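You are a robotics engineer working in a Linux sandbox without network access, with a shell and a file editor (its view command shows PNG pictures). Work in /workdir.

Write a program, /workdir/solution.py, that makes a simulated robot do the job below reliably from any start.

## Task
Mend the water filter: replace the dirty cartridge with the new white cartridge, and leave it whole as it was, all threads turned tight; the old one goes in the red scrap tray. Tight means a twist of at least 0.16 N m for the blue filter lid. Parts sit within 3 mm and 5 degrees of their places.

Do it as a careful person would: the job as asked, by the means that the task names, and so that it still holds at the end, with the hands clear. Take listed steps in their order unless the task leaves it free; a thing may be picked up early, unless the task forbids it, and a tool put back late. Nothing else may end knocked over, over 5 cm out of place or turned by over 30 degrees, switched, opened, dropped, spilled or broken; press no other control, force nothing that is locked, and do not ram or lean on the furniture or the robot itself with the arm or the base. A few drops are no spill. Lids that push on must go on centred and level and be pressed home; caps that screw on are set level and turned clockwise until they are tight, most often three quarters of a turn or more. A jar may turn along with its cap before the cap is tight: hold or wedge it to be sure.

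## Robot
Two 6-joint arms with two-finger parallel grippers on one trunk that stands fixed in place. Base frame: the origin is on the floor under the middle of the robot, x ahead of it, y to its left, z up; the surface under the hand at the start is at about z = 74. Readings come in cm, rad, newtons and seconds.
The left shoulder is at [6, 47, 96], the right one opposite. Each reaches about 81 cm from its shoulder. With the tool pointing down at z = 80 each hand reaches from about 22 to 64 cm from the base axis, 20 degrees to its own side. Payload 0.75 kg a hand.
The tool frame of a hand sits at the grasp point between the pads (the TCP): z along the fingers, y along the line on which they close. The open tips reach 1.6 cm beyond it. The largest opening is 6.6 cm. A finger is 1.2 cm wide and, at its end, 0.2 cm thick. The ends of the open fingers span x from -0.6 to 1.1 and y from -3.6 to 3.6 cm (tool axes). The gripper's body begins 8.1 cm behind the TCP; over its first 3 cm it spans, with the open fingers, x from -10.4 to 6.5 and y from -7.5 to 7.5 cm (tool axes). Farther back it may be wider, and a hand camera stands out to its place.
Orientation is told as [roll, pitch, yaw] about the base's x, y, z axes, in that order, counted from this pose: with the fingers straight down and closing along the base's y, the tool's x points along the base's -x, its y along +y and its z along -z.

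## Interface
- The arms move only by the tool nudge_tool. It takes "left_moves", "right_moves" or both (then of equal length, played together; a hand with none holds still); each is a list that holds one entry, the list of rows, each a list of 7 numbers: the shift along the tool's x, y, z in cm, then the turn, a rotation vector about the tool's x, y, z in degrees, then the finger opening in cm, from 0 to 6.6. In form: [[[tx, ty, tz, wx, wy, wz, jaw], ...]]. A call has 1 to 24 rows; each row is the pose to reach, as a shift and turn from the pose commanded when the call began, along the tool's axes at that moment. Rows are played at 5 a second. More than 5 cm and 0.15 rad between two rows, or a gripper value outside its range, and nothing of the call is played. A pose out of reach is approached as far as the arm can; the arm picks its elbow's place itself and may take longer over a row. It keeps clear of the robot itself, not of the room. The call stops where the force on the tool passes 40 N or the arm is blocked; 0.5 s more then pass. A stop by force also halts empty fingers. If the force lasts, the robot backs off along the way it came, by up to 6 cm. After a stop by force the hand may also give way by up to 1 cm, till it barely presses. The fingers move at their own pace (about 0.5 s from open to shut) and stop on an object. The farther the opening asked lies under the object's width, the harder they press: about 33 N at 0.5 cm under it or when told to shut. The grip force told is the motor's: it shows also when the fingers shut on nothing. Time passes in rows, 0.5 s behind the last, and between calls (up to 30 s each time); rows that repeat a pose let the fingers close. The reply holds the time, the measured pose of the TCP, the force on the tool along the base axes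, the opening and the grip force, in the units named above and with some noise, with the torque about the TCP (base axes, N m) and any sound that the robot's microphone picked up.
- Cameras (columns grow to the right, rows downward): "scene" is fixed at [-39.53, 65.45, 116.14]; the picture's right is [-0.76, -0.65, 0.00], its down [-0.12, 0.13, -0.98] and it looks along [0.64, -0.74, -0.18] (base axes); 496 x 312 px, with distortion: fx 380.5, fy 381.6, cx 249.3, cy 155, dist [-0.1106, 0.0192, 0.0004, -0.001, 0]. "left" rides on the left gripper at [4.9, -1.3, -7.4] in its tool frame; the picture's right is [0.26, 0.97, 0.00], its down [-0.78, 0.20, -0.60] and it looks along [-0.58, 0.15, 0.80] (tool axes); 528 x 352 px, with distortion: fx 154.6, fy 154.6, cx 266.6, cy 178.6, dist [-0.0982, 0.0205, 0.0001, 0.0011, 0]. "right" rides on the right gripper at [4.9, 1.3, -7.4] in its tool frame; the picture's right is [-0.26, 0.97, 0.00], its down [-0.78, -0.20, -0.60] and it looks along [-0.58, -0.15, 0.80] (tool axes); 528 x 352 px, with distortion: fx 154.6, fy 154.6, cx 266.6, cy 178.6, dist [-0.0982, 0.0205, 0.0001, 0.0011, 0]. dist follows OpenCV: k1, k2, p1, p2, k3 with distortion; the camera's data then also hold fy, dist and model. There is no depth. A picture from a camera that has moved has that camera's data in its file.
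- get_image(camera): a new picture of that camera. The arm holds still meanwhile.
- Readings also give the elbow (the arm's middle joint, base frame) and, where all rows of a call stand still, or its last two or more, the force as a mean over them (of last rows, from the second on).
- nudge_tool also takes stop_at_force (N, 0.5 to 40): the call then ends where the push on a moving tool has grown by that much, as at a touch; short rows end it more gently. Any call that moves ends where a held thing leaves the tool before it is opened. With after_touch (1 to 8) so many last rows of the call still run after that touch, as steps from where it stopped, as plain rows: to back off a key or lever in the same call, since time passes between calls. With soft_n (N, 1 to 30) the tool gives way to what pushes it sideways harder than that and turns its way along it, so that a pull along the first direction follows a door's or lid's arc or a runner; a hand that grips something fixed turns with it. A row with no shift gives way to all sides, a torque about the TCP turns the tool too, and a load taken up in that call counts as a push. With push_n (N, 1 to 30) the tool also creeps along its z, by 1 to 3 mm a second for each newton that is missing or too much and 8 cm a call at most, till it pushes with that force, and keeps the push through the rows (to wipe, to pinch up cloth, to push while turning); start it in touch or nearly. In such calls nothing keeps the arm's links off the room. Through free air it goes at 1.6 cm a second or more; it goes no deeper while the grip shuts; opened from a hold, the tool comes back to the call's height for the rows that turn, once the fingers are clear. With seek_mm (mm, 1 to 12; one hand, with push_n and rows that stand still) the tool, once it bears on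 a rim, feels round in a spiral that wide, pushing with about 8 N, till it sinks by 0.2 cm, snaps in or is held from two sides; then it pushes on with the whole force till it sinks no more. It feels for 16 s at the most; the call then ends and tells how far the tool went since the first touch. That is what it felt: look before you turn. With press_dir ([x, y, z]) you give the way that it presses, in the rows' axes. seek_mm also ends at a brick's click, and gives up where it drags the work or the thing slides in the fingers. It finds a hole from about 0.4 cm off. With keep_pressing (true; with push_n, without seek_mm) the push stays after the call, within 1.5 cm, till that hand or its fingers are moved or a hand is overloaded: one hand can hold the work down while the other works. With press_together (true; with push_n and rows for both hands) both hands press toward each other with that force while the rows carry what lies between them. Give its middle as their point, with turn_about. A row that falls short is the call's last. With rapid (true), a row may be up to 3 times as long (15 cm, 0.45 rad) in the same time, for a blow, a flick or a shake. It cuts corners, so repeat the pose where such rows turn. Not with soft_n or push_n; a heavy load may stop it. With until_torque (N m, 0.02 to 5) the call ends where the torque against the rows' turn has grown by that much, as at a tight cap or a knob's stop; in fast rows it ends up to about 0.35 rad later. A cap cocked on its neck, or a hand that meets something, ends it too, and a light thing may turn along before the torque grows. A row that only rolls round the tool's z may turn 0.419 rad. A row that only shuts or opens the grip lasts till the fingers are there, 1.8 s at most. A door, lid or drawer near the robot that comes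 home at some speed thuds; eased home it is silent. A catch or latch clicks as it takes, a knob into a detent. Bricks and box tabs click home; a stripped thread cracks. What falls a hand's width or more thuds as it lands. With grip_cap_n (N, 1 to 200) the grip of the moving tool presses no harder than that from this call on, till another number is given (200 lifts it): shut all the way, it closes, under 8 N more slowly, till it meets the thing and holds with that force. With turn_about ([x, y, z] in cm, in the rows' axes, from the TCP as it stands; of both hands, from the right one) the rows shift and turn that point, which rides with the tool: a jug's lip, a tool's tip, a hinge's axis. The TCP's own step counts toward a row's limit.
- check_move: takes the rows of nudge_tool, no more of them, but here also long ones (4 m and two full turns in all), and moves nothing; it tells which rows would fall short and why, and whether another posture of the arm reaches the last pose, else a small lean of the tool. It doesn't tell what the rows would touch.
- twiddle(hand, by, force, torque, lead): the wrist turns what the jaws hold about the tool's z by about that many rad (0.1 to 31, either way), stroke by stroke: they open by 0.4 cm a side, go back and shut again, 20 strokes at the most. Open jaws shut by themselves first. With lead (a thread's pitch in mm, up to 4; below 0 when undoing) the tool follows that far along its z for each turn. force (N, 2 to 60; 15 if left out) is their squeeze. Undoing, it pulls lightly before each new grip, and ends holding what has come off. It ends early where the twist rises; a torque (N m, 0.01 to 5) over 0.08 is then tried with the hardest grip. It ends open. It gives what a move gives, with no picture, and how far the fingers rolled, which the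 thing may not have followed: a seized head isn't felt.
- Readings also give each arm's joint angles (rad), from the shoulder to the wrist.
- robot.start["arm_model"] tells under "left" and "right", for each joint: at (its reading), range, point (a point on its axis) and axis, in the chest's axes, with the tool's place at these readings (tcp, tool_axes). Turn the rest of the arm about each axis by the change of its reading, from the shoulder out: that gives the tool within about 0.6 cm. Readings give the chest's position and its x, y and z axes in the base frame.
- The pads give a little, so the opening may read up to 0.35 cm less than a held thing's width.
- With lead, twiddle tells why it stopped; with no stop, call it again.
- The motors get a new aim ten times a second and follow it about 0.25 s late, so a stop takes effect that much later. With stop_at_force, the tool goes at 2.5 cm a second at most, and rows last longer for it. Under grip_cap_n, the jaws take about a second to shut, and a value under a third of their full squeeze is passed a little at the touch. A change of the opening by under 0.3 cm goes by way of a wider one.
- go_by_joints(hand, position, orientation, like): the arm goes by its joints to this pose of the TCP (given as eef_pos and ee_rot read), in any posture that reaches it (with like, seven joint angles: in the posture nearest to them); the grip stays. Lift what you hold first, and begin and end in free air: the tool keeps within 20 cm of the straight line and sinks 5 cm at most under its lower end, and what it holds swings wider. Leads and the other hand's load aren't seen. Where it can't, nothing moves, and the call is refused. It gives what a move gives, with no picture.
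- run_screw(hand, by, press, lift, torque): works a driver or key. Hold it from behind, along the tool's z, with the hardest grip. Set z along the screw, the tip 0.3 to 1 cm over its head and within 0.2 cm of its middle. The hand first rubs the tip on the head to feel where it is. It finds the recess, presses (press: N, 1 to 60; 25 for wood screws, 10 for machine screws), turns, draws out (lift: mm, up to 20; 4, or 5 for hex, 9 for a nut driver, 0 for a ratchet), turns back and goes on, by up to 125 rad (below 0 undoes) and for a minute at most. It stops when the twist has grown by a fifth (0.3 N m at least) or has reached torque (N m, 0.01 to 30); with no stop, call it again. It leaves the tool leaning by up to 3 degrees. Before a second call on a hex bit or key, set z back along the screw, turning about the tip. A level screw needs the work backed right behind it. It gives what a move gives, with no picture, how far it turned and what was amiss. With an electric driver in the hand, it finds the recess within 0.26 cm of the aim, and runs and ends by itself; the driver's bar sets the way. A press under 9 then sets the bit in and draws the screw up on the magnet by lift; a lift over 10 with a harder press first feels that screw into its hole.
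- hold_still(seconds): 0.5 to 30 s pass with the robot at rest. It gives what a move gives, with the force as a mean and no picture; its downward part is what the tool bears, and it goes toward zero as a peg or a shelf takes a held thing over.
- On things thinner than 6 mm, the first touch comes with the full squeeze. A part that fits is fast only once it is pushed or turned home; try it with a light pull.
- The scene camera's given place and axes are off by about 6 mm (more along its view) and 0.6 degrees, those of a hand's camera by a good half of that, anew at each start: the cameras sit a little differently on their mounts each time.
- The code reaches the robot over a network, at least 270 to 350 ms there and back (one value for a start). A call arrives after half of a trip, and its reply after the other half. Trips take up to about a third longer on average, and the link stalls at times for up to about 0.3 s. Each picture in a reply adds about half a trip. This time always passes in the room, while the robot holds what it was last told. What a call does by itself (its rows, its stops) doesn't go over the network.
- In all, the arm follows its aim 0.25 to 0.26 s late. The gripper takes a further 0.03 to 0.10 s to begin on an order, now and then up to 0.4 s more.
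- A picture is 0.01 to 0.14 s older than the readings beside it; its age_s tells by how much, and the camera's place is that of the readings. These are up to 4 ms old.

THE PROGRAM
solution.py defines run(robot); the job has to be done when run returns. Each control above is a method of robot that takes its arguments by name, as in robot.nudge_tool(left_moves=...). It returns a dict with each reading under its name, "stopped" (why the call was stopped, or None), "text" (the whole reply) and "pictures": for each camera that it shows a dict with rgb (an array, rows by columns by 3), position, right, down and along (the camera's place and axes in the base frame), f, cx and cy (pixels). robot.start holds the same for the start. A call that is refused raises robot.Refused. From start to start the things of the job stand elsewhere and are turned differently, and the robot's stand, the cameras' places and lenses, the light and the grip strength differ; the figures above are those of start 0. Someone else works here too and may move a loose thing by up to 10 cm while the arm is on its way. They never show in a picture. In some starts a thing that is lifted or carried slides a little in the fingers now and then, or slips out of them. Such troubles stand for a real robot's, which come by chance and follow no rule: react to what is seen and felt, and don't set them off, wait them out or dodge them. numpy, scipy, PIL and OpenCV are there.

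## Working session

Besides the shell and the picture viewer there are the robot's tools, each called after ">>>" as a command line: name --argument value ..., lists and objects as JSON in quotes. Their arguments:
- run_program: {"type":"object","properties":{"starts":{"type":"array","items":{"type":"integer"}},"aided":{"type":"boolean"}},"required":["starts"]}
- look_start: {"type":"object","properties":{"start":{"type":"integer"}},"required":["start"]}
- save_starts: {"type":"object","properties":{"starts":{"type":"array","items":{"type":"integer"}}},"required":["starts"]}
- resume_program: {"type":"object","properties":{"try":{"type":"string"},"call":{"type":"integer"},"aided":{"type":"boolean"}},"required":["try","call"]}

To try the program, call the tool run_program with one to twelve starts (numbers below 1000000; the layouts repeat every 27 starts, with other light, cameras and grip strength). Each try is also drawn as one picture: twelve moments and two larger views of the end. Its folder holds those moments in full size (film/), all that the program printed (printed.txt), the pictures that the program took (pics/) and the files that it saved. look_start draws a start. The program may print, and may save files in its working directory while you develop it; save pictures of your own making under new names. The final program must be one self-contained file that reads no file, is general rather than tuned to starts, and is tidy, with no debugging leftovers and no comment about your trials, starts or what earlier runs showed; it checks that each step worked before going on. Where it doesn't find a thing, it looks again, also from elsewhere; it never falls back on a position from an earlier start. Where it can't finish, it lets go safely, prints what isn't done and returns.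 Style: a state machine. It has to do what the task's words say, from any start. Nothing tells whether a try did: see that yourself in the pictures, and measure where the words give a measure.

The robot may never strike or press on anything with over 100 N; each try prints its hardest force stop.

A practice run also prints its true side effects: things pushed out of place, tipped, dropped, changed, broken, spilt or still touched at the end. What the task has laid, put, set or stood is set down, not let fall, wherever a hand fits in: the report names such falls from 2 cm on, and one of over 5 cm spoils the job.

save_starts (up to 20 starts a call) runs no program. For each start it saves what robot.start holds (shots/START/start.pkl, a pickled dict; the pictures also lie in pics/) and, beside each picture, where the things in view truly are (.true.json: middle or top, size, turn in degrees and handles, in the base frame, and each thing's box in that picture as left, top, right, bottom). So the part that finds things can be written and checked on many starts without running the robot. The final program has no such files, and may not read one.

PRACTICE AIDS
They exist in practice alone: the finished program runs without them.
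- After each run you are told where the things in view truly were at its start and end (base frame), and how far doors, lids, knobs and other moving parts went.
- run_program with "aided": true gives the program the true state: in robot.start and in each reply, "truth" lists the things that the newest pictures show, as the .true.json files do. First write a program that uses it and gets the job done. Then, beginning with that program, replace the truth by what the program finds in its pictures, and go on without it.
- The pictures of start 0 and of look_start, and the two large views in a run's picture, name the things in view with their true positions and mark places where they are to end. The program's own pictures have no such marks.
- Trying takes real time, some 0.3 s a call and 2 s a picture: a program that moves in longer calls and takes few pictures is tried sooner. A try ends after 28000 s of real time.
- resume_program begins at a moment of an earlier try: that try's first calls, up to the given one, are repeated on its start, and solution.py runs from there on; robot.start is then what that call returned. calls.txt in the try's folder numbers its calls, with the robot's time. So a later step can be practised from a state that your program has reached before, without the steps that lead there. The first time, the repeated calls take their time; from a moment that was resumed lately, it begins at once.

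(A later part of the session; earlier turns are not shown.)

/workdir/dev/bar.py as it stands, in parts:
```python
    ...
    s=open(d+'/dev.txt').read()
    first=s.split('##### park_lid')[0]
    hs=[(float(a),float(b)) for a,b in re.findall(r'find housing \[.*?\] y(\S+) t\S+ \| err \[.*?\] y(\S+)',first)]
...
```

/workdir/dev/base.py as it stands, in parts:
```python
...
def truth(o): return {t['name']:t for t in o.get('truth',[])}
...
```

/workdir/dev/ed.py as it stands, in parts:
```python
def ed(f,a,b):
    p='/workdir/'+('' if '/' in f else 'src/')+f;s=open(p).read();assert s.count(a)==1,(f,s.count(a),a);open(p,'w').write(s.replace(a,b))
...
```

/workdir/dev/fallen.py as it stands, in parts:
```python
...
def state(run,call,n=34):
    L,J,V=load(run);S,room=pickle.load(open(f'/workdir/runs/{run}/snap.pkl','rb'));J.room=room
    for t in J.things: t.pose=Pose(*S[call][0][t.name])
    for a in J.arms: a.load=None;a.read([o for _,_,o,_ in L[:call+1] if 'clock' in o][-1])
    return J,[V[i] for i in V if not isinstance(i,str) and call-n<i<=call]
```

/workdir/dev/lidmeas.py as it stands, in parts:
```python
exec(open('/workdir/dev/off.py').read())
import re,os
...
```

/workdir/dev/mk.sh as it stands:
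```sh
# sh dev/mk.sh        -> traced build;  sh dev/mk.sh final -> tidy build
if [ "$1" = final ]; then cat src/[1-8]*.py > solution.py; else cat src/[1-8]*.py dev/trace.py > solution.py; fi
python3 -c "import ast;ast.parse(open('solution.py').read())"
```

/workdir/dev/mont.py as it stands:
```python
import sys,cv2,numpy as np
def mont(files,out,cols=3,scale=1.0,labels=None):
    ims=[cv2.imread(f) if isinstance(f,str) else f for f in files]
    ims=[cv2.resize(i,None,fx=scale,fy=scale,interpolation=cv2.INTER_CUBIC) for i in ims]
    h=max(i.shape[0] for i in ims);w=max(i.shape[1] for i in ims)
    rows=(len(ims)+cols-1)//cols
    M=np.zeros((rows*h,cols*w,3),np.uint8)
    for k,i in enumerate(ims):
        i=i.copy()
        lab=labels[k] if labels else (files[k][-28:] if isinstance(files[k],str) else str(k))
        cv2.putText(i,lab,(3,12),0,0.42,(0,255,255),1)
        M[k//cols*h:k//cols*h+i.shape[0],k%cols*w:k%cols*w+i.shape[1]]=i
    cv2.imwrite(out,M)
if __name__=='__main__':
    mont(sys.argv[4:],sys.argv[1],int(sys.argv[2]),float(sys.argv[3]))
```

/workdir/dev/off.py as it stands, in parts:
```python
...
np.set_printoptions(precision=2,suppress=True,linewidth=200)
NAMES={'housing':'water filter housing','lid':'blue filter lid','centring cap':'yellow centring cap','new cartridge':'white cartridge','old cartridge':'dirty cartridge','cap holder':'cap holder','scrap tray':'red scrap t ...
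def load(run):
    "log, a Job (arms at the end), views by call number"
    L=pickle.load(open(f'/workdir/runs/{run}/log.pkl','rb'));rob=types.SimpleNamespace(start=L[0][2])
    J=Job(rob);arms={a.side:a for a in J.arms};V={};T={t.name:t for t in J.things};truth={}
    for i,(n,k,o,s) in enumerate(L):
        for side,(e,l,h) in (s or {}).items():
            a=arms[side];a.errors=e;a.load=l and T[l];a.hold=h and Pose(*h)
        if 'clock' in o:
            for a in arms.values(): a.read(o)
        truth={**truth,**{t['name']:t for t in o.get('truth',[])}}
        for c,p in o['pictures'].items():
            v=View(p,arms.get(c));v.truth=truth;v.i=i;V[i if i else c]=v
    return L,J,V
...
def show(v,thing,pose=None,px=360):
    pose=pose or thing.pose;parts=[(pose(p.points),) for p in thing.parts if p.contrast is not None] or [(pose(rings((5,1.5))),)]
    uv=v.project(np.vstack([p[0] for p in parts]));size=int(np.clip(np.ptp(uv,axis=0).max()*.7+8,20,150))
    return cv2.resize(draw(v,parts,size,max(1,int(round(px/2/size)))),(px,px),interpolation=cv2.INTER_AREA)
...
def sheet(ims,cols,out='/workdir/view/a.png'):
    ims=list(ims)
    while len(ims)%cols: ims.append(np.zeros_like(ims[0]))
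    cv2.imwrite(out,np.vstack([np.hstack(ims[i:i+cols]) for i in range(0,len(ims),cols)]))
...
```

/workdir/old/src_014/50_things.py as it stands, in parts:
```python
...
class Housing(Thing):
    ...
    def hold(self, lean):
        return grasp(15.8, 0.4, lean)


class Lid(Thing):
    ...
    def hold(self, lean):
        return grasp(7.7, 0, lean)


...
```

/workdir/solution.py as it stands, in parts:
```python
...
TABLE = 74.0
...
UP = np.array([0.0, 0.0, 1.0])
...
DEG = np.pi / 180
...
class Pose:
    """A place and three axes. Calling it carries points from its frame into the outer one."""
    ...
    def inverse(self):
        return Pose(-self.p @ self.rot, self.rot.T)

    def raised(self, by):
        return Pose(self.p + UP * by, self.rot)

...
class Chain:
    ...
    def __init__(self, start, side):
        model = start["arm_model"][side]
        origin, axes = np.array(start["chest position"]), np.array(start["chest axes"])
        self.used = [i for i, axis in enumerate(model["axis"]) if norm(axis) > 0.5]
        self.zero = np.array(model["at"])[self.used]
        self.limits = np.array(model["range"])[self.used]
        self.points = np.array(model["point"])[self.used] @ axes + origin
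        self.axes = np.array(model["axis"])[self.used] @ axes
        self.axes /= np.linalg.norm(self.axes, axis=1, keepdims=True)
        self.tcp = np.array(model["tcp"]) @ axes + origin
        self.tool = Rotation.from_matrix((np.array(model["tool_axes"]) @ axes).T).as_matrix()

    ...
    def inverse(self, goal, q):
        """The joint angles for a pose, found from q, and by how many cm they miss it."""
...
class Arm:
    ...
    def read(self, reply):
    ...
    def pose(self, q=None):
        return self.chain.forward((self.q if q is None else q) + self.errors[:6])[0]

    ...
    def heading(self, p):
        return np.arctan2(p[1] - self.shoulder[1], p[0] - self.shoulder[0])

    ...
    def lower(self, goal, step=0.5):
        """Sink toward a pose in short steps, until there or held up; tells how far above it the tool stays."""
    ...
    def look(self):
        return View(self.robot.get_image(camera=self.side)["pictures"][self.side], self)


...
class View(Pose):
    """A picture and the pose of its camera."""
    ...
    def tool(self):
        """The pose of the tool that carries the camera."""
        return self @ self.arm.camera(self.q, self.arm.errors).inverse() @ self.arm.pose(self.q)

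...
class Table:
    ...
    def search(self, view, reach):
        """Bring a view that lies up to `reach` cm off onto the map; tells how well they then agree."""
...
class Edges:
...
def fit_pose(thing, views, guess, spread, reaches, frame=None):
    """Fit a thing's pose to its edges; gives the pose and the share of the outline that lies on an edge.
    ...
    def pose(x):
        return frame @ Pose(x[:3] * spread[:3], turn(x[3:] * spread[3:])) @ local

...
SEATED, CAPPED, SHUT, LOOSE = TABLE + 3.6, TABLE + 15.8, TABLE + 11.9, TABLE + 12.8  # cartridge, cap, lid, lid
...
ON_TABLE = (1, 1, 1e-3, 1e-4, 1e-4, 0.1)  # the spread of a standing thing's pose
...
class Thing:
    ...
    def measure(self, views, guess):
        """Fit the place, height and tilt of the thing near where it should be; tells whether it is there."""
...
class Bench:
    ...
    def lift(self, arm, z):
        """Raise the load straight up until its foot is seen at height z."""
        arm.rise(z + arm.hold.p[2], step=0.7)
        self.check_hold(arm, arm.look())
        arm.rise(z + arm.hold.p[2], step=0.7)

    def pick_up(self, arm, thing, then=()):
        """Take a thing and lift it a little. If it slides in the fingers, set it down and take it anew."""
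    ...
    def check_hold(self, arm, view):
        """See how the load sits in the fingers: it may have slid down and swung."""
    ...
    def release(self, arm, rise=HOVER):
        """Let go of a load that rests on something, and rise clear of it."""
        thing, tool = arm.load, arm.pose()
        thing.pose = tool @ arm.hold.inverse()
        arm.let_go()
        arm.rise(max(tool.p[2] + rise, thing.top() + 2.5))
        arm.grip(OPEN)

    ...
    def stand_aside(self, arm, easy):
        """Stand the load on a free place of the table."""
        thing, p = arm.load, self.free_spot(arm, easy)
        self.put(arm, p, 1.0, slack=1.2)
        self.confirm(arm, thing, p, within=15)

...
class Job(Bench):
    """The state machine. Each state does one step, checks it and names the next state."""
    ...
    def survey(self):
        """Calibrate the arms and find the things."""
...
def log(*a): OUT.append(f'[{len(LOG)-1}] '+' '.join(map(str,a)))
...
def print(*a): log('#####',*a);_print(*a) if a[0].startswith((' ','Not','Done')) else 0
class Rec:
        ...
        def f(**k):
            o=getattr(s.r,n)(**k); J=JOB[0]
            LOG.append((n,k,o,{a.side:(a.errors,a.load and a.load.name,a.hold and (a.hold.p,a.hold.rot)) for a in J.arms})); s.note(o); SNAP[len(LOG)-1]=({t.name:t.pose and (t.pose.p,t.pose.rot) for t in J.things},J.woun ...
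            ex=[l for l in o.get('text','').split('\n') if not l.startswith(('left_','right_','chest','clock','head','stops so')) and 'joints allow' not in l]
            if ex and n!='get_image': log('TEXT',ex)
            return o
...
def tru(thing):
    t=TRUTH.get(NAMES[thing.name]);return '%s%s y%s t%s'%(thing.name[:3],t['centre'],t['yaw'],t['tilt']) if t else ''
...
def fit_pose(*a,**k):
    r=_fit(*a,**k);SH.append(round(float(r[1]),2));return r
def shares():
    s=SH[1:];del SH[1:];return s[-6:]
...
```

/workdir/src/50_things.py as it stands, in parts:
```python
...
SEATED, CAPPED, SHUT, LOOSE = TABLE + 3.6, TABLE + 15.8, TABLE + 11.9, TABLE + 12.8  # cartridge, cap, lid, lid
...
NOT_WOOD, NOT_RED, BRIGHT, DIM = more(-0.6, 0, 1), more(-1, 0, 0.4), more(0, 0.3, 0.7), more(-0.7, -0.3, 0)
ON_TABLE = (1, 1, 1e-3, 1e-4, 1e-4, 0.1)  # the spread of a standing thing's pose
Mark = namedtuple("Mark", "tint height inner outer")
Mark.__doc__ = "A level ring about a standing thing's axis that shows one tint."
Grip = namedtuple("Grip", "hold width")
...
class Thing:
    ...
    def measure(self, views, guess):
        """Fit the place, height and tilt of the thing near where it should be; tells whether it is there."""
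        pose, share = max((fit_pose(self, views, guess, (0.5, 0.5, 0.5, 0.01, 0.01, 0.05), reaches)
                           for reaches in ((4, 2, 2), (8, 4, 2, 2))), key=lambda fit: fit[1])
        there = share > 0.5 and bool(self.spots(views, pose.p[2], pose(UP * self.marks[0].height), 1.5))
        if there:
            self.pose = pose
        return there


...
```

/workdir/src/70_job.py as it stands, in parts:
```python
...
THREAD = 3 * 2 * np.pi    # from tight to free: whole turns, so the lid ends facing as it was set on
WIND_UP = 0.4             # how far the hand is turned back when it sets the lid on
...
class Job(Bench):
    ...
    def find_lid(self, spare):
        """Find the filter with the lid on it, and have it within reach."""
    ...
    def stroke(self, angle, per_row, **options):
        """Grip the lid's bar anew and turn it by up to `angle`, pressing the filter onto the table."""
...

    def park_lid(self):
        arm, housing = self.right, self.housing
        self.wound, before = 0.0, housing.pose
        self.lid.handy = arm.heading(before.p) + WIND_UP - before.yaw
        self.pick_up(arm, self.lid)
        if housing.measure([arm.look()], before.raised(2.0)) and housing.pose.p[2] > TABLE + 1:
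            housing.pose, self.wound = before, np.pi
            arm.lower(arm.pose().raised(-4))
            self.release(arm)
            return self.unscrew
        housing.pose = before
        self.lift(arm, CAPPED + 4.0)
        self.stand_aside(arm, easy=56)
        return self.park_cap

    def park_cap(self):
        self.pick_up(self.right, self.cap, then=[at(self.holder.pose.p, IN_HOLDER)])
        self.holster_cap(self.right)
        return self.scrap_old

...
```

```bash
cd /workdir; grep -A12 '##### park_lid' runs/042_start125/dev.txt | cut -c1-200
cat > /tmp/u.py <<'E'
exec(open('/workdir/dev/off.py').read())
import json,re
from PIL import Image
def case(run):
    txt=open(f'runs/{run}/dev.txt').read()
    if '##### park_lid' not in txt: return
    m=re.search(r'\[(\d+)\] measure housing',txt[txt.index('##### park_lid'):])
    if not m: return
    i=int(m[1]);L,J,V=load(run);S=pickle.load(open(f'runs/{run}/snap.pkl','rb'))[0]
    return L,J,V,V[i],Pose(*S[i][0]['housing'])
def test(name,J,v,before):
    H=J.housing;H.pose=before
    old=H.measure([v],before.raised(2.0));z=H.pose.p[2];H.pose=before
    lid=v.tool()@v.hold.inverse()
    a=fit_pose(H,[v],before,ON_TABLE,(5,3,2));b=fit_pose(H,[v],Pose(lid.p-UP*(LOOSE-TABLE-.15),before.rot),(.5,.5,.2,.02,.02,.1),(5,3,2))
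    print(name,'old',old,round(z,2),'| table',round(a[1],2),a[0].p-before.p,round((a[0].yaw-before.yaw)/DEG),'| raised',round(b[1],2),b[0].p-before.p,'truth',v.truth.get('water filter housing',{}).get('centre',0)-before.p-[0,0,6.5])
    return a[0],b[0]
if __name__=='__main__':
    L,J,V,v0,before=case('042_start125');test('042',J,v0,before)
    J=Job(types.SimpleNamespace(start=L[0][2]));ref=[V[i] for i in V if isinstance(i,int)]
    fs=sorted(f for f in glob.glob('runs/041_start125/pics/*.png') if '/000' not in f)
    def view(f,r):
        pic=json.load(open(f[:-3]+'json'));pic['rgb']=np.array(Image.open(f).convert('RGB'));side=r.arm.side
        print(np.array(pic['position'])-L[r.i][2]['pictures'][side]['position'],end='')
        A=getattr(J,side);A.q=r.q;return View({**L[r.i][2]['pictures'][side],**pic},A)
    vs=[view(f,r) for f,r in zip(fs[:13],ref)]
    J.scan=lambda shift:vs;J.survey()
    A=J.right;A.opening,A.load,A.hold=v0.opening,J.lid,v0.hold
    v=view('runs/041_start125/pics/121_right.png',v0);v.truth={};J.check_hold(A,v);print()
    a,b=test('041',J,v,before)
    sheet([show(v,J.housing,p,500) for p in (before,a,b)],3)
E
python3 /tmp/u.py
```

```text
[88] ##### park_lid
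[90] find lid [ 47.99 -14.94  86.8 ] y121 t0.0 | err [-0.31  0.06 -0.  ] y-59.0 t0 [0.84]
[94] lower n3 gap -0.23 r [ 47.98 -15.23  90.15] y107 l14.3 Fz2 Tz0.05 j6.59 
[96] seize n6 r [ 48.03 -15.06  89.69] y106 l14.3 Fz3 Tz-0.02 j5.72 hold [-0.22 -0.02  2.93] lid[48.3, -15.0, 90.6] y-60.0 t0
[99] check_hold lid [ 47.84 -14.85  89.29] y120 t0.2 | err [-0.45  0.06 -0.01] y-60.0 t0 hold [-0.22 -0.05  2.88] l14.3 [0.58, 0.39, 0.35, 0.29, 0.18, 0.52]
[100] measure housing [ 47.95 -14.92  73.81] y77 t0.0 | err [-0.35  0.08 -0.19] y-104.0 t0 [0.65, 0.91]
[102] check_hold lid [ 47.81 -14.78  94.08] y120 t0.2 | err [-0.48  0.11 -0.12] y-60.0 t0 hold [-0.23 -0.05  2.87] l14.3 [0.61, 0.42, 0.41, 0.22, 0.19, 0.55]
[105] check_hold lid [ 34.94 -10.82  77.79] y83 t0.8 | err [-0.39  0.24  0.09] y-95.0 t1 hold [-0.19 -0.04  2.88] l14.3 [0.64, 0.5, 0.41, 0.16, 0.24, 0.52]
[110] lower n3 gap 1.26 r [ 35.32 -10.96  76.94] y72 l15.2 Fz16 Tz0.09 j5.72 lid[35.7, -11.0, 77.8] y-95.0 t0
[113] release n3 r [ 34.73 -11.77  83.75] y72 l13.2 Fz-4 Tz-0.04 j6.59
[114] measure lid [ 35.29 -10.7   74.01] y85 t0.5 | err [-0.29  0.28  0.01] y-95.0 t0 [0.83, 0.83]
[114] ##### <lambda>
[114] END hou[48.3, -15.0, 80.5] y-104.0 t0 lid[35.6, -11.0, 77.8] y-95.0 t0 cen[48.3, -15.0, 90.1] y-104.0 t0 cap[35.0, 2.0, 75.1] y-90.0 t0 scr[44.0, -32.0, 75.5] y-90.0 t0 old[48.3, -15.0, 83.7] y-
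042 old True 73.81 | table 0.93 [ 0.05 -0.03 -0.  ] 1 | raised 0.52 [-0.4   0.25  2.73] truth [ 0.41 -0.13  0.  ]
[0. 0. 0.][0. 0. 0.][0. 0. 0.][0. 0. 0.][-0.03 -0.03 -0.02][0. 0. 0.][0. 0. 0.][0.01 0.   0.  ][-0.01  0.05  0.  ][ 0.02  0.   -0.1 ][-0.1  -0.1   0.02][ 0.03  0.04 -0.1 ][ 0.    0.05 -0.09][ 0.65 -0.49 -0.01]
041 old True 78.19 | table 0.9 [ 0.56 -0.51 -0.  ] 5 | raised 0.49 [ 0.11 -0.29  2.53] truth [-47.89  14.87 -80.5 ]
```

View /workdir/view/a.png

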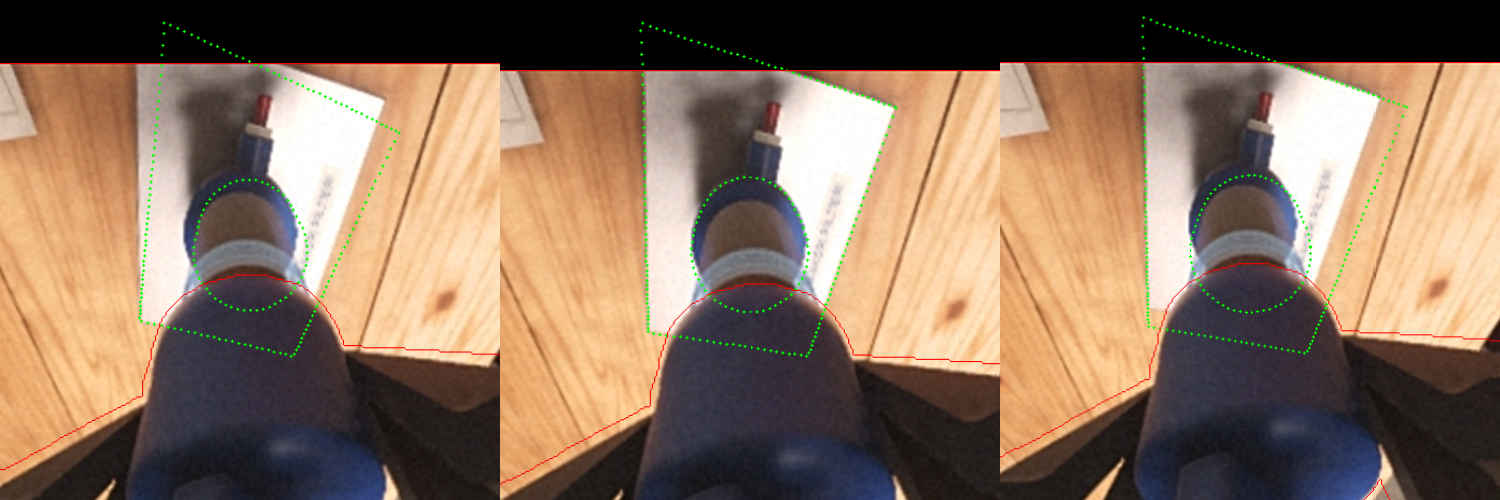

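```bash
cd /workdir; cat dev/ed.py; python3 - <<'E'
exec(open('dev/ed.py').read())
f='src/70_job.py'
s=open(f).read()
a=s.index("    def park_lid(self):");b=s.index("    def park_cap(self):")
s=s[:a]+'''    def housing_hangs(self):
        """Tells whether the housing shows better as lifted with the lid than as standing on the table."""
        housing, views = self.housing, [self.right.look()]
        _, stands = fit_pose(housing, views, housing.pose, ON_TABLE, (5, 3, 2))
        pose, hangs = fit_pose(housing, views, housing.pose.raised(2.0), NEAR_GUESS, (5, 3, 2))
        return hangs > stands + 0.1 and pose.p[2] > TABLE + 1

    def park_lid(self):
        arm, place = self.right, self.housing.pose
        self.wound = 0.0
        self.lid.handy = arm.heading(place.p) + WIND_UP - place.yaw
        self.pick_up(arm, self.lid)
        if self.housing_hangs():
            arm.lower(arm.pose().raised(-4))
            self.release(arm)
            self.find_lid(spare=3.0)
            self.stroke(-np.pi, 8 * DEG, until_torque=0.22)
            self.release(arm)
            return self.park_lid
        self.lift(arm, CAPPED + 4.0)
        self.stand_aside(arm, easy=56)
        return self.park_cap

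'''+s[b:]
open(f,'w').write(s)
f='src/50_things.py'
s=open(f).read()
s=s.replace('''ON_TABLE = (1, 1, 1e-3, 1e-4, 1e-4, 0.1)  # the spread of a standing thing's pose
''','''ON_TABLE = (1, 1, 1e-3, 1e-4, 1e-4, 0.1)        # the spread of a standing thing's pose
NEAR_GUESS = (0.5, 0.5, 0.5, 0.01, 0.01, 0.05)  # the spread of a pose whose height and tilt are in doubt too
''').replace("guess, (0.5, 0.5, 0.5, 0.01, 0.01, 0.05), reaches)","guess, NEAR_GUESS, reaches)")
open(f,'w').write(s)
E
cat > dev/short.py <<'E'

# ---- dev: unscrew too little (mode 0) or force a false alarm (mode 1)
_un=Job.unscrew;_hh=Job.housing_hangs;CNT=[0]
def unscrew(s):
    if MODE==0: s.wound=THREAD-5.0
    return _un(s)
Job.unscrew=unscrew
def hh(s):
    shares();r=_hh(s);CNT[0]+=1;log('HANGS',r,shares(),tru(s.housing),tru(s.lid))
    return r or (MODE==1 and CNT[0]==1)
Job.housing_hangs=hh
Job.park_cap=lambda s:None
E
sh dev/mk.sh; echo "MODE=0" >> solution.py; cat dev/short.py >> solution.py
cat > /tmp/v.py <<'E'
__name__='x';exec(open('/tmp/u.py').read())
import os
for f in sorted(glob.glob('runs/*/snap.pkl')):
    run=f.split('/')[1]
    try: c=case(run)
    except Exception as e: print(run,'ERR',e);continue
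    if not c: continue
    L,J,V,v,before=c;H=J.housing
    a=fit_pose(H,[v],before,ON_TABLE,(5,3,2));b=fit_pose(H,[v],before.raised(2),NEAR_GUESS,(5,3,2))
    print(run,'%.2f %.2f z%.1f;'%(a[1],b[1],b[0].p[2]),end=' ',flush=True)
E
python3 /tmp/v.py
```

```text
def ed(f,a,b):
    p='/workdir/'+('' if '/' in f else 'src/')+f;s=open(p).read();assert s.count(a)==1,(f,s.count(a),a);open(p,'w').write(s.replace(a,b))
def between(f,a,z,b):
    p='/workdir/'+('' if '/' in f else 'src/')+f;s=open(p).read();assert s.count(a)==1,(f,s.count(a),a);i=s.index(a);j=s.index(z,i+1) if z else len(s);open(p,'w').write(s[:i]+b+s[j:])
019_start34 0.99 0.99 z73.9; 019_start41 0.92 0.99 z73.7; 019_start47 0.90 1.00 z73.7; 019_start48 0.94 1.00 z73.9; 019_start51 0.97 0.97 z74.0; 019_start52 0.86 0.98 z73.8; 019_start53 0.92 0.96 z73.9; 019_start54 0.91 0.96 z73.8; 022_start55 0.92 0.99 z73.8; 022_start56 0.99 1.00 z73.9; 022_start57 0.92 0.96 z73.7; 022_start58 0.92 0.99 z73.8; 022_start59 0.94 0.99 z73.9; 022_start60 0.84 0.88 z73.8; 022_start61 1.01 1.00 z73.9; 022_start62 0.98 0.98 z74.0; 022_start63 0.68 0.89 z73.7; 022_start64 0.98 0.98 z74.0; 022_start65 0.95 1.00 z73.9; 022_start66 1.01 1.01 z73.9; 023_start55 0.91 1.01 z73.8; 023_start57 0.92 0.98 z73.7; 023_start60 0.86 0.95 z73.8; 023_start62 0.99 0.99 z74.0; 023_start65 0.98 0.99 z74.0; 024_start58 0.82 0.99 z73.7; 024_start61 0.98 0.99 z73.9; 024_start63 0.13 0.06 z76.0; 024_start66 0.04 0.02 z76.0; 025_start67 0.95 0.98 z73.9; 025_start68 0.97 1.01 z73.9; 025_start69 0.95 0.97 z73.9; 025_start70 0.99 1.00 z73.8; 025_start71 0.91 0.98 z73.8; 025_start72 0.94 0.99 z73.8; 025_start73 0.97 0.99 z73.9; 025_start74 0.89 0.97 z73.8; 027_start55 0.95 1.01 z73.8; 027_start57 0.92 0.99 z73.7; 027_start58 0.83 0.99 z73.7; 027_start60 0.84 0.92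 z73.8; 027_start63 0.69 0.92 z73.7; 027_start70 0.96 1.01 z73.8; 032_start89 0.98 0.98 z74.0; 032_start96 0.90 0.92 z73.9; 034_start75 0.98 1.01 z73.9; 034_start77 0.99 0.99 z73.9; 034_start83 0.93 1.00 z73.8; 034_start84 0.93 0.97 z73.8; 034_start91 0.97 0.98 z74.0; 034_start95 0.94 1.01 z73.8; 036_start102 0.92 0.94 z73.9; 036_start103 0.91 0.94 z73.9; 036_start106 0.91 0.92 z73.9; 036_start109 0.89 0.91 z73.8; 037_start102 0.92 0.91 z73.9; 037_start63 0.66 0.95 z73.7; 037_start68 0.89 0.92 z73.9; 037_start91 0.73 0.72 z73.9; 038_start102 0.94 0.92 z73.9; 038_start63 0.71 0.92 z73.7; 038_start68 0.90 0.91 z73.9; 038_start91 0.94 0.93 z73.9; 040_start117 0.65 0.93 z73.6; 042_start125 0.93 0.91 z73.8; 
```

>>> run_program --starts '[125,102,91,68]' --aided true

```text
start 125: the program ran to its end; ended at 322 s after 176 calls; force stops 0; side effects: none; picture: runs/043_start125/film.png
truly, at the start (base frame, cm): water filter housing middle [48.1, -15.0, 80.5], turned -104.0 degrees; white cartridge middle [56.4, 15.9, 80.1], turned 140.0 degrees; blue filter lid middle [48.1, -15.0, 89.7], turned -104.0 degrees; dirty cartridge middle [48.1, -15.0, 83.7], turned -104.0 degrees; scrap tray top [44.0, -32.0, 74.4], turned -90.0 degrees; cap holder middle [35.0, 2.0, 75.1], turned -90.0 degrees; brown pizza box lid flap middle [45.5, 26.2, 74.1], turned to 0.0 degrees (shut 90.0, open 0.0); red scrap tray middle [44.0, -32.0, 75.5], turned -90.0 degrees
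truly, at the end (base frame, cm): water filter housing middle [48.1, -15.8, 80.5], turned -105.0 degrees; white cartridge middle [56.4, 15.9, 80.1], turned 140.0 degrees; yellow centring cap middle [48.2, -15.6, 90.1], turned -105.0 degrees; blue filter lid middle [35.7, -12.0, 77.8], turned 89.0 degrees; dirty cartridge middle [48.1, -15.7, 83.7], turned -105.0 degrees; scrap tray top [44.0, -32.0, 74.4], turned -90.0 degrees; cap holder middle [35.0, 2.0, 75.1], turned -90.0 degrees; red scrap tray middle [44.0, -32.0, 75.5], turned -90.0 degrees; brown pizza box right lid wing middle [34.2, 37.7, 74.1], turned to 0.0 degrees (shut 90.0, open 0.0); brown pizza box lid middle [45.5, 38.0, 74.1], turned to 0.0 degrees (shut 90.0, open 0.0); brown pizza box right back ear middle [33.2, 50.4, 74.1], turned to 0.0 degrees (shut 90.0, open 0.0); brown pizza box back wall middle [45.5, 50.3, 74.1], turned to -0.0 degrees (shut 90.0, open 0.0); brown pizza box lid flap middle [45.5, 26.2, 74.1], turned to 0.0 degrees (shut 90.0, open 0.0); brown pizza box left lid wing middle [56.8, 37.7, 74.1], turned to 0.0 degrees (shut 90.0, open 0.0); brown pizza box right side middle [33.2, 63.2, 74.1], turned to 0.0 degrees (shut 90.0, open 0.0); brown pizza box left back ear middle [57.8, 50.4, 74.1], turned to 0.0 degrees (shut 90.0, open 0.0)
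truly, parts that move: brown pizza box lid flap turns from 90 (shut) to 0 (open) degrees: 0 at the start, 0 to 0 on the way, 0 at the end; brown pizza box right lid wing turns from 90 (shut) to 0 (open) degrees: 0 at the start, 0 to 0 on the way, 0 at the end; brown pizza box lid turns from 90 (shut) to 0 (open) degrees: 0 at the start, 0 to 0 on the way, 0 at the end; brown pizza box left lid wing turns from 90 (shut) to 0 (open) degrees: 0 at the start, 0 to 0 on the way, 0 at the end; brown pizza box back wall turns from 90 (shut) to 0 (open) degrees: -0 at the start, -0 to -0 on the way, -0 at the end; brown pizza box left back ear turns from 90 (shut) to 0 (open) degrees: 0 at the start, 0 to 0 on the way, 0 at the end; brown pizza box right back ear turns from 90 (shut) to 0 (open) degrees: 0 at the start, 0 to 0 on the way, 0 at the end; brown pizza box right side turns from 90 (shut) to 0 (open) degrees: 0 at the start, 0 to 0 on the way, 0 at the end

start 102: the program ran to its end; ended at 368 s after 207 calls; force stops 0; side effects: none; picture: runs/043_start102/film.png
truly, at the start (base frame, cm): water filter housing middle [52.2, -11.5, 80.5], turned -118.0 degrees; white cartridge middle [45.5, 3.6, 80.1], turned 14.0 degrees; blue filter lid middle [52.2, -11.5, 89.7], turned -118.0 degrees; dirty cartridge middle [52.2, -11.5, 83.7], turned -118.0 degrees; scrap tray top [44.0, -32.0, 74.4], turned -90.0 degrees; cap holder middle [35.0, 2.0, 75.1], turned -90.0 degrees; brown pizza box lid flap middle [45.5, 26.2, 74.1], turned to 0.0 degrees (shut 90.0, open 0.0); red scrap tray middle [44.0, -32.0, 75.5], turned -90.0 degrees
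truly, at the end (base frame, cm): water filter housing middle [48.4, -14.8, 80.5], turned -119.0 degrees; white cartridge middle [45.5, 3.6, 80.1], turned 14.0 degrees; yellow centring cap middle [48.4, -14.7, 90.1], turned -118.0 degrees; blue filter lid middle [36.9, -8.9, 77.8], turned 72.0 degrees; dirty cartridge middle [48.4, -14.7, 83.7], turned -119.0 degrees; scrap tray top [44.0, -32.0, 74.4], turned -90.0 degrees; cap holder middle [35.0, 2.0, 75.1], turned -90.0 degrees; red scrap tray middle [44.0, -32.0, 75.5], turned -90.0 degrees; brown pizza box right lid wing middle [34.2, 37.7, 74.1], turned to 0.0 degrees (shut 90.0, open 0.0); brown pizza box lid middle [45.5, 38.1, 74.1], turned to 0.0 degrees (shut 90.0, open 0.0); brown pizza box back wall middle [45.5, 50.4, 74.1], turned to -0.0 degrees (shut 90.0, open 0.0); brown pizza box lid flap middle [45.5, 26.2, 74.1], turned to 0.0 degrees (shut 90.0, open 0.0); brown pizza box left lid wing middle [56.8, 37.7, 74.1], turned to 0.0 degrees (shut 90.0, open 0.0); brown pizza box right side middle [33.2, 63.2, 74.1], turned to 0.0 degrees (shut 90.0, open 0.0); brown pizza box left back ear middle [57.8, 50.4, 74.1], turned to 0.0 degrees (shut 90.0, open 0.0); brown pizza box middle [45.5, 63.2, 74.1], turned -180.0 degrees
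truly, parts that move: brown pizza box lid flap turns from 90 (shut) to 0 (open) degrees: 0 at the start, 0 to 0 on the way, 0 at the end; brown pizza box right lid wing turns from 90 (shut) to 0 (open) degrees: 0 at the start, 0 to 0 on the way, 0 at the end; brown pizza box lid turns from 90 (shut) to 0 (open) degrees: 0 at the start, 0 to 0 on the way, 0 at the end; brown pizza box left lid wing turns from 90 (shut) to 0 (open) degrees: 0 at the start, 0 to 0 on the way, 0 at the end; brown pizza box left back ear turns from 90 (shut) to 0 (open) degrees: 0 at the start, 0 to 0 on the way, 0 at the end; brown pizza box back wall turns from 90 (shut) to 0 (open) degrees: -0 at the start, -0 to -0 on the way, -0 at the end; brown pizza box right back ear turns from 90 (shut) to 0 (open) degrees: 0 at the start, 0 to 0 on the way, 0 at the end; brown pizza box right side turns from 90 (shut) to 0 (open) degrees: 0 at the start, 0 to 0 on the way, 0 at the end

start 91: the program ran to its end; ended at 369 s after 205 calls; force stops 0; side effects: none; picture: runs/043_start91/film.png
truly, at the start (base frame, cm): water filter housing middle [49.7, -13.3, 80.5], turned -88.0 degrees; white cartridge middle [41.1, 9.0, 80.1], turned -174.0 degrees; blue filter lid middle [49.7, -13.3, 89.7], turned -88.0 degrees; dirty cartridge middle [49.7, -13.3, 83.7], turned -88.0 degrees; scrap tray top [44.0, -32.0, 74.4], turned -90.0 degrees; cap holder middle [35.0, 2.0, 75.1], turned -90.0 degrees; brown pizza box lid flap middle [45.5, 26.2, 74.1], turned to 0.0 degrees (shut 90.0, open 0.0); red scrap tray middle [44.0, -32.0, 75.5], turned -90.0 degrees
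truly, at the end (base frame, cm): water filter housing middle [48.6, -14.7, 80.5], turned -89.0 degrees; white cartridge middle [41.1, 9.0, 80.1], turned -174.0 degrees; yellow centring cap middle [48.6, -14.8, 90.1], turned -86.0 degrees; blue filter lid middle [35.2, -14.9, 77.8], turned 120.0 degrees; dirty cartridge middle [48.6, -14.7, 83.7], turned -89.0 degrees; scrap tray top [44.0, -32.0, 74.4], turned -90.0 degrees; cap holder middle [35.0, 2.0, 75.1], turned -90.0 degrees; red scrap tray middle [44.0, -32.0, 75.5], turned -90.0 degrees; brown pizza box right lid wing middle [34.2, 37.7, 74.1], turned to 0.0 degrees (shut 90.0, open 0.0); brown pizza box lid middle [45.5, 38.1, 74.1], turned to 0.0 degrees (shut 90.0, open 0.0); brown pizza box right back ear middle [33.2, 50.4, 74.1], turned to 0.0 degrees (shut 90.0, open 0.0); brown pizza box back wall middle [45.5, 50.4, 74.1], turned to -0.0 degrees (shut 90.0, open 0.0); brown pizza box lid flap middle [45.5, 26.2, 74.1], turned to 0.0 degrees (shut 90.0, open 0.0); brown pizza box left lid wing middle [56.8, 37.7, 74.1], turned to 0.0 degrees (shut 90.0, open 0.0); brown pizza box right side middle [33.2, 63.2, 74.1], turned to 0.0 degrees (shut 90.0, open 0.0); brown pizza box left back ear middle [57.8, 50.4, 74.1], turned to 0.0 degrees (shut 90.0, open 0.0)
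truly, parts that move: brown pizza box lid flap turns from 90 (shut) to 0 (open) degrees: 0 at the start, 0 to 0 on the way, 0 at the end; brown pizza box right lid wing turns from 90 (shut) to 0 (open) degrees: 0 at the start, 0 to 0 on the way, 0 at the end; brown pizza box lid turns from 90 (shut) to 0 (open) degrees: 0 at the start, 0 to 0 on the way, 0 at the end; brown pizza box left lid wing turns from 90 (shut) to 0 (open) degrees: 0 at the start, 0 to 0 on the way, 0 at the end; brown pizza box back wall turns from 90 (shut) to 0 (open) degrees: -0 at the start, -0 to -0 on the way, -0 at the end; brown pizza box left back ear turns from 90 (shut) to 0 (open) degrees: 0 at the start, 0 to 0 on the way, 0 at the end; brown pizza box right back ear turns from 90 (shut) to 0 (open) degrees: 0 at the start, 0 to 0 on the way, 0 at the end; brown pizza box right side turns from 90 (shut) to 0 (open) degrees: 0 at the start, 0 to 0 on the way, 0 at the end

start 68: the program ran to its end; ended at 304 s after 171 calls; force stops 10, the hardest at 40 N; side effects: wf lid is still touched; wf lid does not stay where it was left; wf old does not stay where it was left; picture: runs/043_start68/film.png
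truly, at the start (base frame, cm): water filter housing middle [52.6, -13.4, 80.5], turned -121.0 degrees; white cartridge middle [57.2, 8.4, 80.1], turned -115.0 degrees; blue filter lid middle [52.6, -13.4, 89.7], turned -121.0 degrees; dirty cartridge middle [52.6, -13.4, 83.7], turned -121.0 degrees; scrap tray top [49.0, -32.0, 74.4], turned -90.0 degrees; cap holder middle [40.0, 2.0, 75.1], turned -90.0 degrees; brown pizza box lid flap middle [50.5, 26.2, 74.1], turned to 0.0 degrees (shut 90.0, open 0.0); red scrap tray middle [49.0, -32.0, 75.5], turned -90.0 degrees; brown pizza box right lid wing middle [39.2, 37.7, 74.1], turned to 0.0 degrees (shut 90.0, open 0.0); brown pizza box lid middle [50.5, 38.1, 74.1], turned to 0.0 degrees (shut 90.0, open 0.0)
truly, at the end (base frame, cm): water filter housing middle [36.5, -12.5, 90.8], turned -75.0 degrees; white cartridge middle [57.2, 8.4, 80.1], turned -115.0 degrees; blue filter lid middle [36.7, -11.4, 100.6], turned 44.0 degrees; dirty cartridge middle [36.7, -12.1, 94.0], turned -75.0 degrees; scrap tray top [49.0, -32.1, 74.4], turned -90.0 degrees; cap holder middle [40.0, 2.0, 75.1], turned -90.0 degrees; brown pizza box right lid wing middle [39.2, 37.7, 74.1], turned to 0.0 degrees (shut 90.0, open 0.0); brown pizza box right back ear middle [38.2, 50.4, 74.1], turned to 0.0 degrees (shut 90.0, open 0.0); red scrap tray middle [49.0, -32.1, 75.5], turned -90.0 degrees; brown pizza box lid middle [50.5, 38.1, 74.1], turned to 0.0 degrees (shut 90.0, open 0.0); brown pizza box back wall middle [50.5, 50.4, 74.1], turned to -0.0 degrees (shut 90.0, open 0.0); brown pizza box lid flap middle [50.5, 26.2, 74.1], turned to 0.0 degrees (shut 90.0, open 0.0); brown pizza box right side middle [38.2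, 63.2, 74.1], turned to 0.0 degrees (shut 90.0, open 0.0); brown pizza box left lid wing middle [61.8, 37.7, 74.1], turned to 0.0 degrees (shut 90.0, open 0.0); brown pizza box middle [50.5, 63.2, 74.1], turned -180.0 degrees; brown pizza box left back ear middle [62.8, 50.4, 74.1], turned to 0.0 degrees (shut 90.0, open 0.0)
truly, parts that move: brown pizza box lid flap turns from 90 (shut) to 0 (open) degrees: 0 at the start, 0 to 0 on the way, 0 at the end; brown pizza box right lid wing turns from 90 (shut) to 0 (open) degrees: 0 at the start, 0 to 0 on the way, 0 at the end; brown pizza box lid turns from 90 (shut) to 0 (open) degrees: 0 at the start, 0 to 0 on the way, 0 at the end; brown pizza box left lid wing turns from 90 (shut) to 0 (open) degrees: 0 at the start, 0 to 0 on the way, 0 at the end; brown pizza box back wall turns from 90 (shut) to 0 (open) degrees: -0 at the start, -0 to -0 on the way, -0 at the end; brown pizza box right back ear turns from 90 (shut) to 0 (open) degrees: 0 at the start, 0 to 0 on the way, 0 at the end; brown pizza box left back ear turns from 90 (shut) to 0 (open) degrees: 0 at the start, 0 to 0 on the way, 0 at the end; brown pizza box right side turns from 90 (shut) to 0 (open) degrees: 0 at the start, 0 to 0 on the way, 0 at the end
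  the right arm was stopped: stopped in row 2 (right hand): the arm was blocked; the commanded pose is now the measured one
  the right arm was stopped: stopped in row 3 (right hand): the force on the tool passed its limit at 40 N (the readings are from after the stop); the commanded pose is now the measured one
  the right arm was stopped: stopped in row 4 (right hand): the force on the tool passed its limit at 40 N (the readings are from after the stop); the commanded pose is now the measured one
  the right arm was stopped: stopped in row 2 (right hand): the force on the tool passed its limit at 40 N (the readings are from after the stop); the commanded pose is now the measured one
  the right arm was stopped: stopped in row 4 (right hand): the force on the tool passed its limit at 40 N (the readings are from after the stop); the commanded pose is now the measured one
Not done: park_lid, park_cap, scrap_old, insert_new, refit_cap, set_lid, tighten, put_back, withdraw
  the right arm was stopped: stopped in row 3 (right hand): the force on the tool passed its limit at 40 N (the readings are from after the stop); the commanded pose is now the measured one
  the right arm was stopped: stopped in row 4 (right hand): the force on the tool passed its limit at 40 N (the readings are from after the stop); the commanded pose is now the measured one
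  the right arm was stopped: stopped in row 3 (right hand): the force on the tool passed its limit at 40 N (the readings are from after the stop); the commanded pose is now the measured one
  the right arm was stopped: stopped in row 2 (right hand): the force on the tool passed its limit at 40 N (the readings are from after the stop); the commanded pose is now the measured one
  the right arm was stopped: stopped in row 2 (right hand): the force on the tool passed its limit at 40 N (the readings are from after the stop); the commanded pose is now the measured one
  the right arm was stopped: stopped in row 2 (right hand): the force on the tool passed its limit at 40 N (the readings are from after the stop); the commanded pose is now the measured one
Not done: withdraw
```

```bash
cd /workdir; for r in runs/043_*; do echo $r; sed -n '/##### park_lid/,$p' $r/dev.txt | grep -E 'HANGS|#####|roll|TEXT|END' | cut -c1-210; done
```

```text
runs/043_start102
[96] ##### park_lid
[112] HANGS True [0.37, 0.97] hou[48.1, -14.8, 82.9] y-119.0 t1 lid[48.1, -14.7, 92.8] y-1.0 t1
[133] roll -180 r [ 48.76 -14.95  94.38] y178 l0.8 Fz9 Tz-0.11 j1.08 lid[48.5, -14.8, 90.6] y178.0 t0 hou[48.5, -14.8, 80.5] y-119.0 t0
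[136] ##### park_lid
[155] HANGS True [0.52, 0.98] hou[48.4, -14.8, 82.5] y-119.0 t1 lid[48.4, -14.6, 92.5] y179.0 t1
[174] roll -180 r [ 48.7  -14.92  94.21] y178 l1.6 Fz14 Tz-0.03 j1.08 lid[48.5, -14.8, 90.6] y-3.0 t0 hou[48.4, -14.8, 80.5] y-119.0 t0
[177] ##### park_lid
[193] HANGS False [1.01, 1.01] hou[48.4, -14.8, 80.5] y-119.0 t0 lid[48.5, -14.6, 93.2] y-2.0 t0
[207] ##### <lambda>
[207] END hou[48.4, -14.8, 80.5] y-119.0 t0 lid[36.9, -8.9, 77.8] y72.0 t0 cen[48.4, -14.7, 90.1] y-118.0 t0 cap[35.0, 2.0, 75.1] y-90.0 t0 scr[44.0, -32.0, 75.5] y-90.0 t0 old[48.4, -14.7, 83.7] y-119.0 t0 new
runs/043_start125
[70] ##### park_lid
[85] HANGS True [0.61, 0.93] hou[48.2, -15.4, 82.6] y-103.0 t1 lid[48.2, -15.2, 92.5] y11.0 t1
[105] roll -180 r [ 47.91 -15.4   94.33] y-171 l0.3 Fz13 Tz-0.09 j1.10 lid[48.2, -15.5, 90.6] y-171.0 t0 hou[48.2, -15.5, 80.5] y-103.0 t0
[108] ##### park_lid
[125] HANGS True [0.62, 0.91] hou[48.0, -15.7, 82.4] y-104.0 t1 lid[48.1, -15.5, 92.5] y-169.0 t1
[146] roll -180 r [ 47.75 -15.66  94.34] y-171 l0.4 Fz13 Tz-0.12 j1.10 lid[48.2, -15.7, 90.6] y9.0 t1 hou[48.1, -15.8, 80.5] y-105.0 t0
[149] ##### park_lid
[164] HANGS False [0.99, 1.0] hou[48.1, -15.8, 80.5] y-105.0 t0 lid[48.0, -15.7, 93.3] y9.0 t0
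[176] ##### <lambda>
[176] END hou[48.1, -15.8, 80.5] y-105.0 t0 lid[35.7, -12.0, 77.8] y89.0 t0 cen[48.2, -15.6, 90.1] y-105.0 t0 cap[35.0, 2.0, 75.1] y-90.0 t0 scr[44.0, -32.0, 75.5] y-90.0 t0 old[48.1, -15.7, 83.7] y-105.0 t0 ne
runs/043_start68
[94] ##### park_lid
[110] TEXT ['stopped in row 2 (right hand): the arm was blocked; the commanded pose is now the measured one']
[110] #####   the right arm was stopped: stopped in row 2 (right hand): the arm was blocked; the commanded pose is now the measured one
[110] ##### recover
[114] ##### park_lid
[115] HANGS False [0.12, 0.15] hou[47.7, -15.1, 89.9] y-122.0 t4 lid[48.1, -14.6, 99.7] y-3.0 t4
[117] TEXT ['stopped in row 3 (right hand): the force on the tool passed its limit at 40 N (the readings are from after the stop); the commanded pose is now the measured one']
[117] #####   the right arm was stopped: stopped in row 3 (right hand): the force on the tool passed its limit at 40 N (the readings are from after the stop); the commanded pose is now the measured one
[117] ##### recover
[121] ##### park_lid
[122] HANGS False [0.4, 0.21] hou[46.1, -14.8, 90.8] y-116.0 t7 lid[46.9, -13.9, 100.6] y3.0 t7
[124] TEXT ['stopped in row 4 (right hand): the force on the tool passed its limit at 40 N (the readings are from after the stop); the commanded pose is now the measured one']
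[124] #####   the right arm was stopped: stopped in row 4 (right hand): the force on the tool passed its limit at 40 N (the readings are from after the stop); the commanded pose is now the measured one
[124] ##### recover
[128] ##### park_lid
[129] HANGS False [0.15, 0.19] hou[43.8, -13.7, 89.4] y-105.0 t9 lid[44.4, -12.4, 99.2] y14.0 t9
[131] TEXT ['stopped in row 2 (right hand): the force on the tool passed its limit at 40 N (the readings are from after the stop); the commanded pose is now the measured one']
[131] #####   the right arm was stopped: stopped in row 2 (right hand): the force on the tool passed its limit at 40 N (the readings are from after the stop); the commanded pose is now the measured one
[131] ##### recover
[135] ##### park_lid
[136] HANGS False [0.25, 0.26] hou[43.3, -13.5, 91.2] y-101.0 t9 lid[43.7, -12.0, 101.0] y18.0 t9
[138] TEXT ['stopped in row 4 (right hand): the force on the tool passed its limit at 40 N (the readings are from after the stop); the commanded pose is now the measured one']
[138] #####   the right arm was stopped: stopped in row 4 (right hand): the force on the tool passed its limit at 40 N (the readings are from after the stop); the commanded pose is now the measured one
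[138] ##### recover
[142] ##### Not done: park_lid, park_cap, scrap_old, insert_new, refit_cap, set_lid, tighten, put_back, withdraw
[142] ##### withdraw
[147] TEXT ['stopped in row 3 (right hand): the force on the tool passed its limit at 40 N (the readings are from after the stop); the commanded pose is now the measured one']
[147] #####   the right arm was stopped: stopped in row 3 (right hand): the force on the tool passed its limit at 40 N (the readings are from after the stop); the commanded pose is now the measured one
[147] ##### recover
[151] ##### withdraw
[156] TEXT ['stopped in row 4 (right hand): the force on the tool passed its limit at 40 N (the readings are from after the stop); the commanded pose is now the measured one']
[156] #####   the right arm was stopped: stopped in row 4 (right hand): the force on the tool passed its limit at 40 N (the readings are from after the stop); the commanded pose is now the measured one
[156] ##### recover
[158] TEXT ['stopped in row 3 (right hand): the force on the tool passed its limit at 40 N (the readings are from after the stop); the commanded pose is now the measured one']
[158] #####   the right arm was stopped: stopped in row 3 (right hand): the force on the tool passed its limit at 40 N (the readings are from after the stop); the commanded pose is now the measured one
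[158] ##### recover
[161] TEXT ['stopped in row 2 (right hand): the force on the tool passed its limit at 40 N (the readings are from after the stop); the commanded pose is now the measured one']
[161] #####   the right arm was stopped: stopped in row 2 (right hand): the force on the tool passed its limit at 40 N (the readings are from after the stop); the commanded pose is now the measured one
[161] ##### recover
[165] ##### withdraw
[166] TEXT ['stopped in row 2 (right hand): the force on the tool passed its limit at 40 N (the readings are from after the stop); the commanded pose is now the measured one']
[166] #####   the right arm was stopped: stopped in row 2 (right hand): the force on the tool passed its limit at 40 N (the readings are from after the stop); the commanded pose is now the measured one
[166] ##### recover
[170] ##### withdraw
[171] TEXT ['stopped in row 2 (right hand): the force on the tool passed its limit at 40 N (the readings are from after the stop); the commanded pose is now the measured one']
[171] #####   the right arm was stopped: stopped in row 2 (right hand): the force on the tool passed its limit at 40 N (the readings are from after the stop); the commanded pose is now the measured one
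[171] ##### Not done: withdraw
[171] END hou[36.5, -12.5, 90.8] y-75.0 t6 lid[36.7, -11.4, 100.7] y44.0 t6  cap[40.0, 2.0, 75.1] y-90.0 t0 scr[49.0, -32.1, 75.5] y-90.0 t0 old[36.7, -12.1, 94.0] y-75.0 t6 new[57.2, 8.4, 80.1] y-115.0 t0
runs/043_start91
[91] ##### park_lid
[109] HANGS True [0.61, 0.93] hou[48.2, -14.5, 82.8] y-88.0 t2 lid[48.3, -14.3, 92.7] y21.0 t2
[129] roll -178 r [ 48.   -14.67  94.78] y-161 l0.9 Fz18 Tz-0.11 j1.09 lid[48.3, -14.6, 90.6] y-161.0 t0 hou[48.3, -14.6, 80.5] y-88.0 t0
[132] ##### park_lid
[149] HANGS True [0.63, 0.91] hou[48.4, -14.7, 83.1] y-89.0 t1 lid[48.4, -14.5, 93.1] y-160.0 t1
[174] roll -179 r [ 48.32 -14.58  94.64] y-162 l0.2 Fz19 Tz-0.08 j1.10 lid[48.7, -14.6, 90.7] y19.0 t2 hou[48.6, -14.7, 80.5] y-89.0 t0
[178] ##### park_lid
[192] HANGS False [0.97, 0.98] hou[48.6, -14.7, 80.5] y-89.0 t0 lid[48.5, -14.5, 93.3] y19.0 t0
[205] ##### <lambda>
[205] END hou[48.6, -14.7, 80.5] y-89.0 t0 lid[35.2, -14.9, 77.8] y120.0 t0 cen[48.6, -14.8, 90.1] y-86.0 t0 cap[35.0, 2.0, 75.1] y-90.0 t0 scr[44.0, -32.0, 75.5] y-90.0 t0 old[48.6, -14.7, 83.7] y-89.0 t0 new[
```

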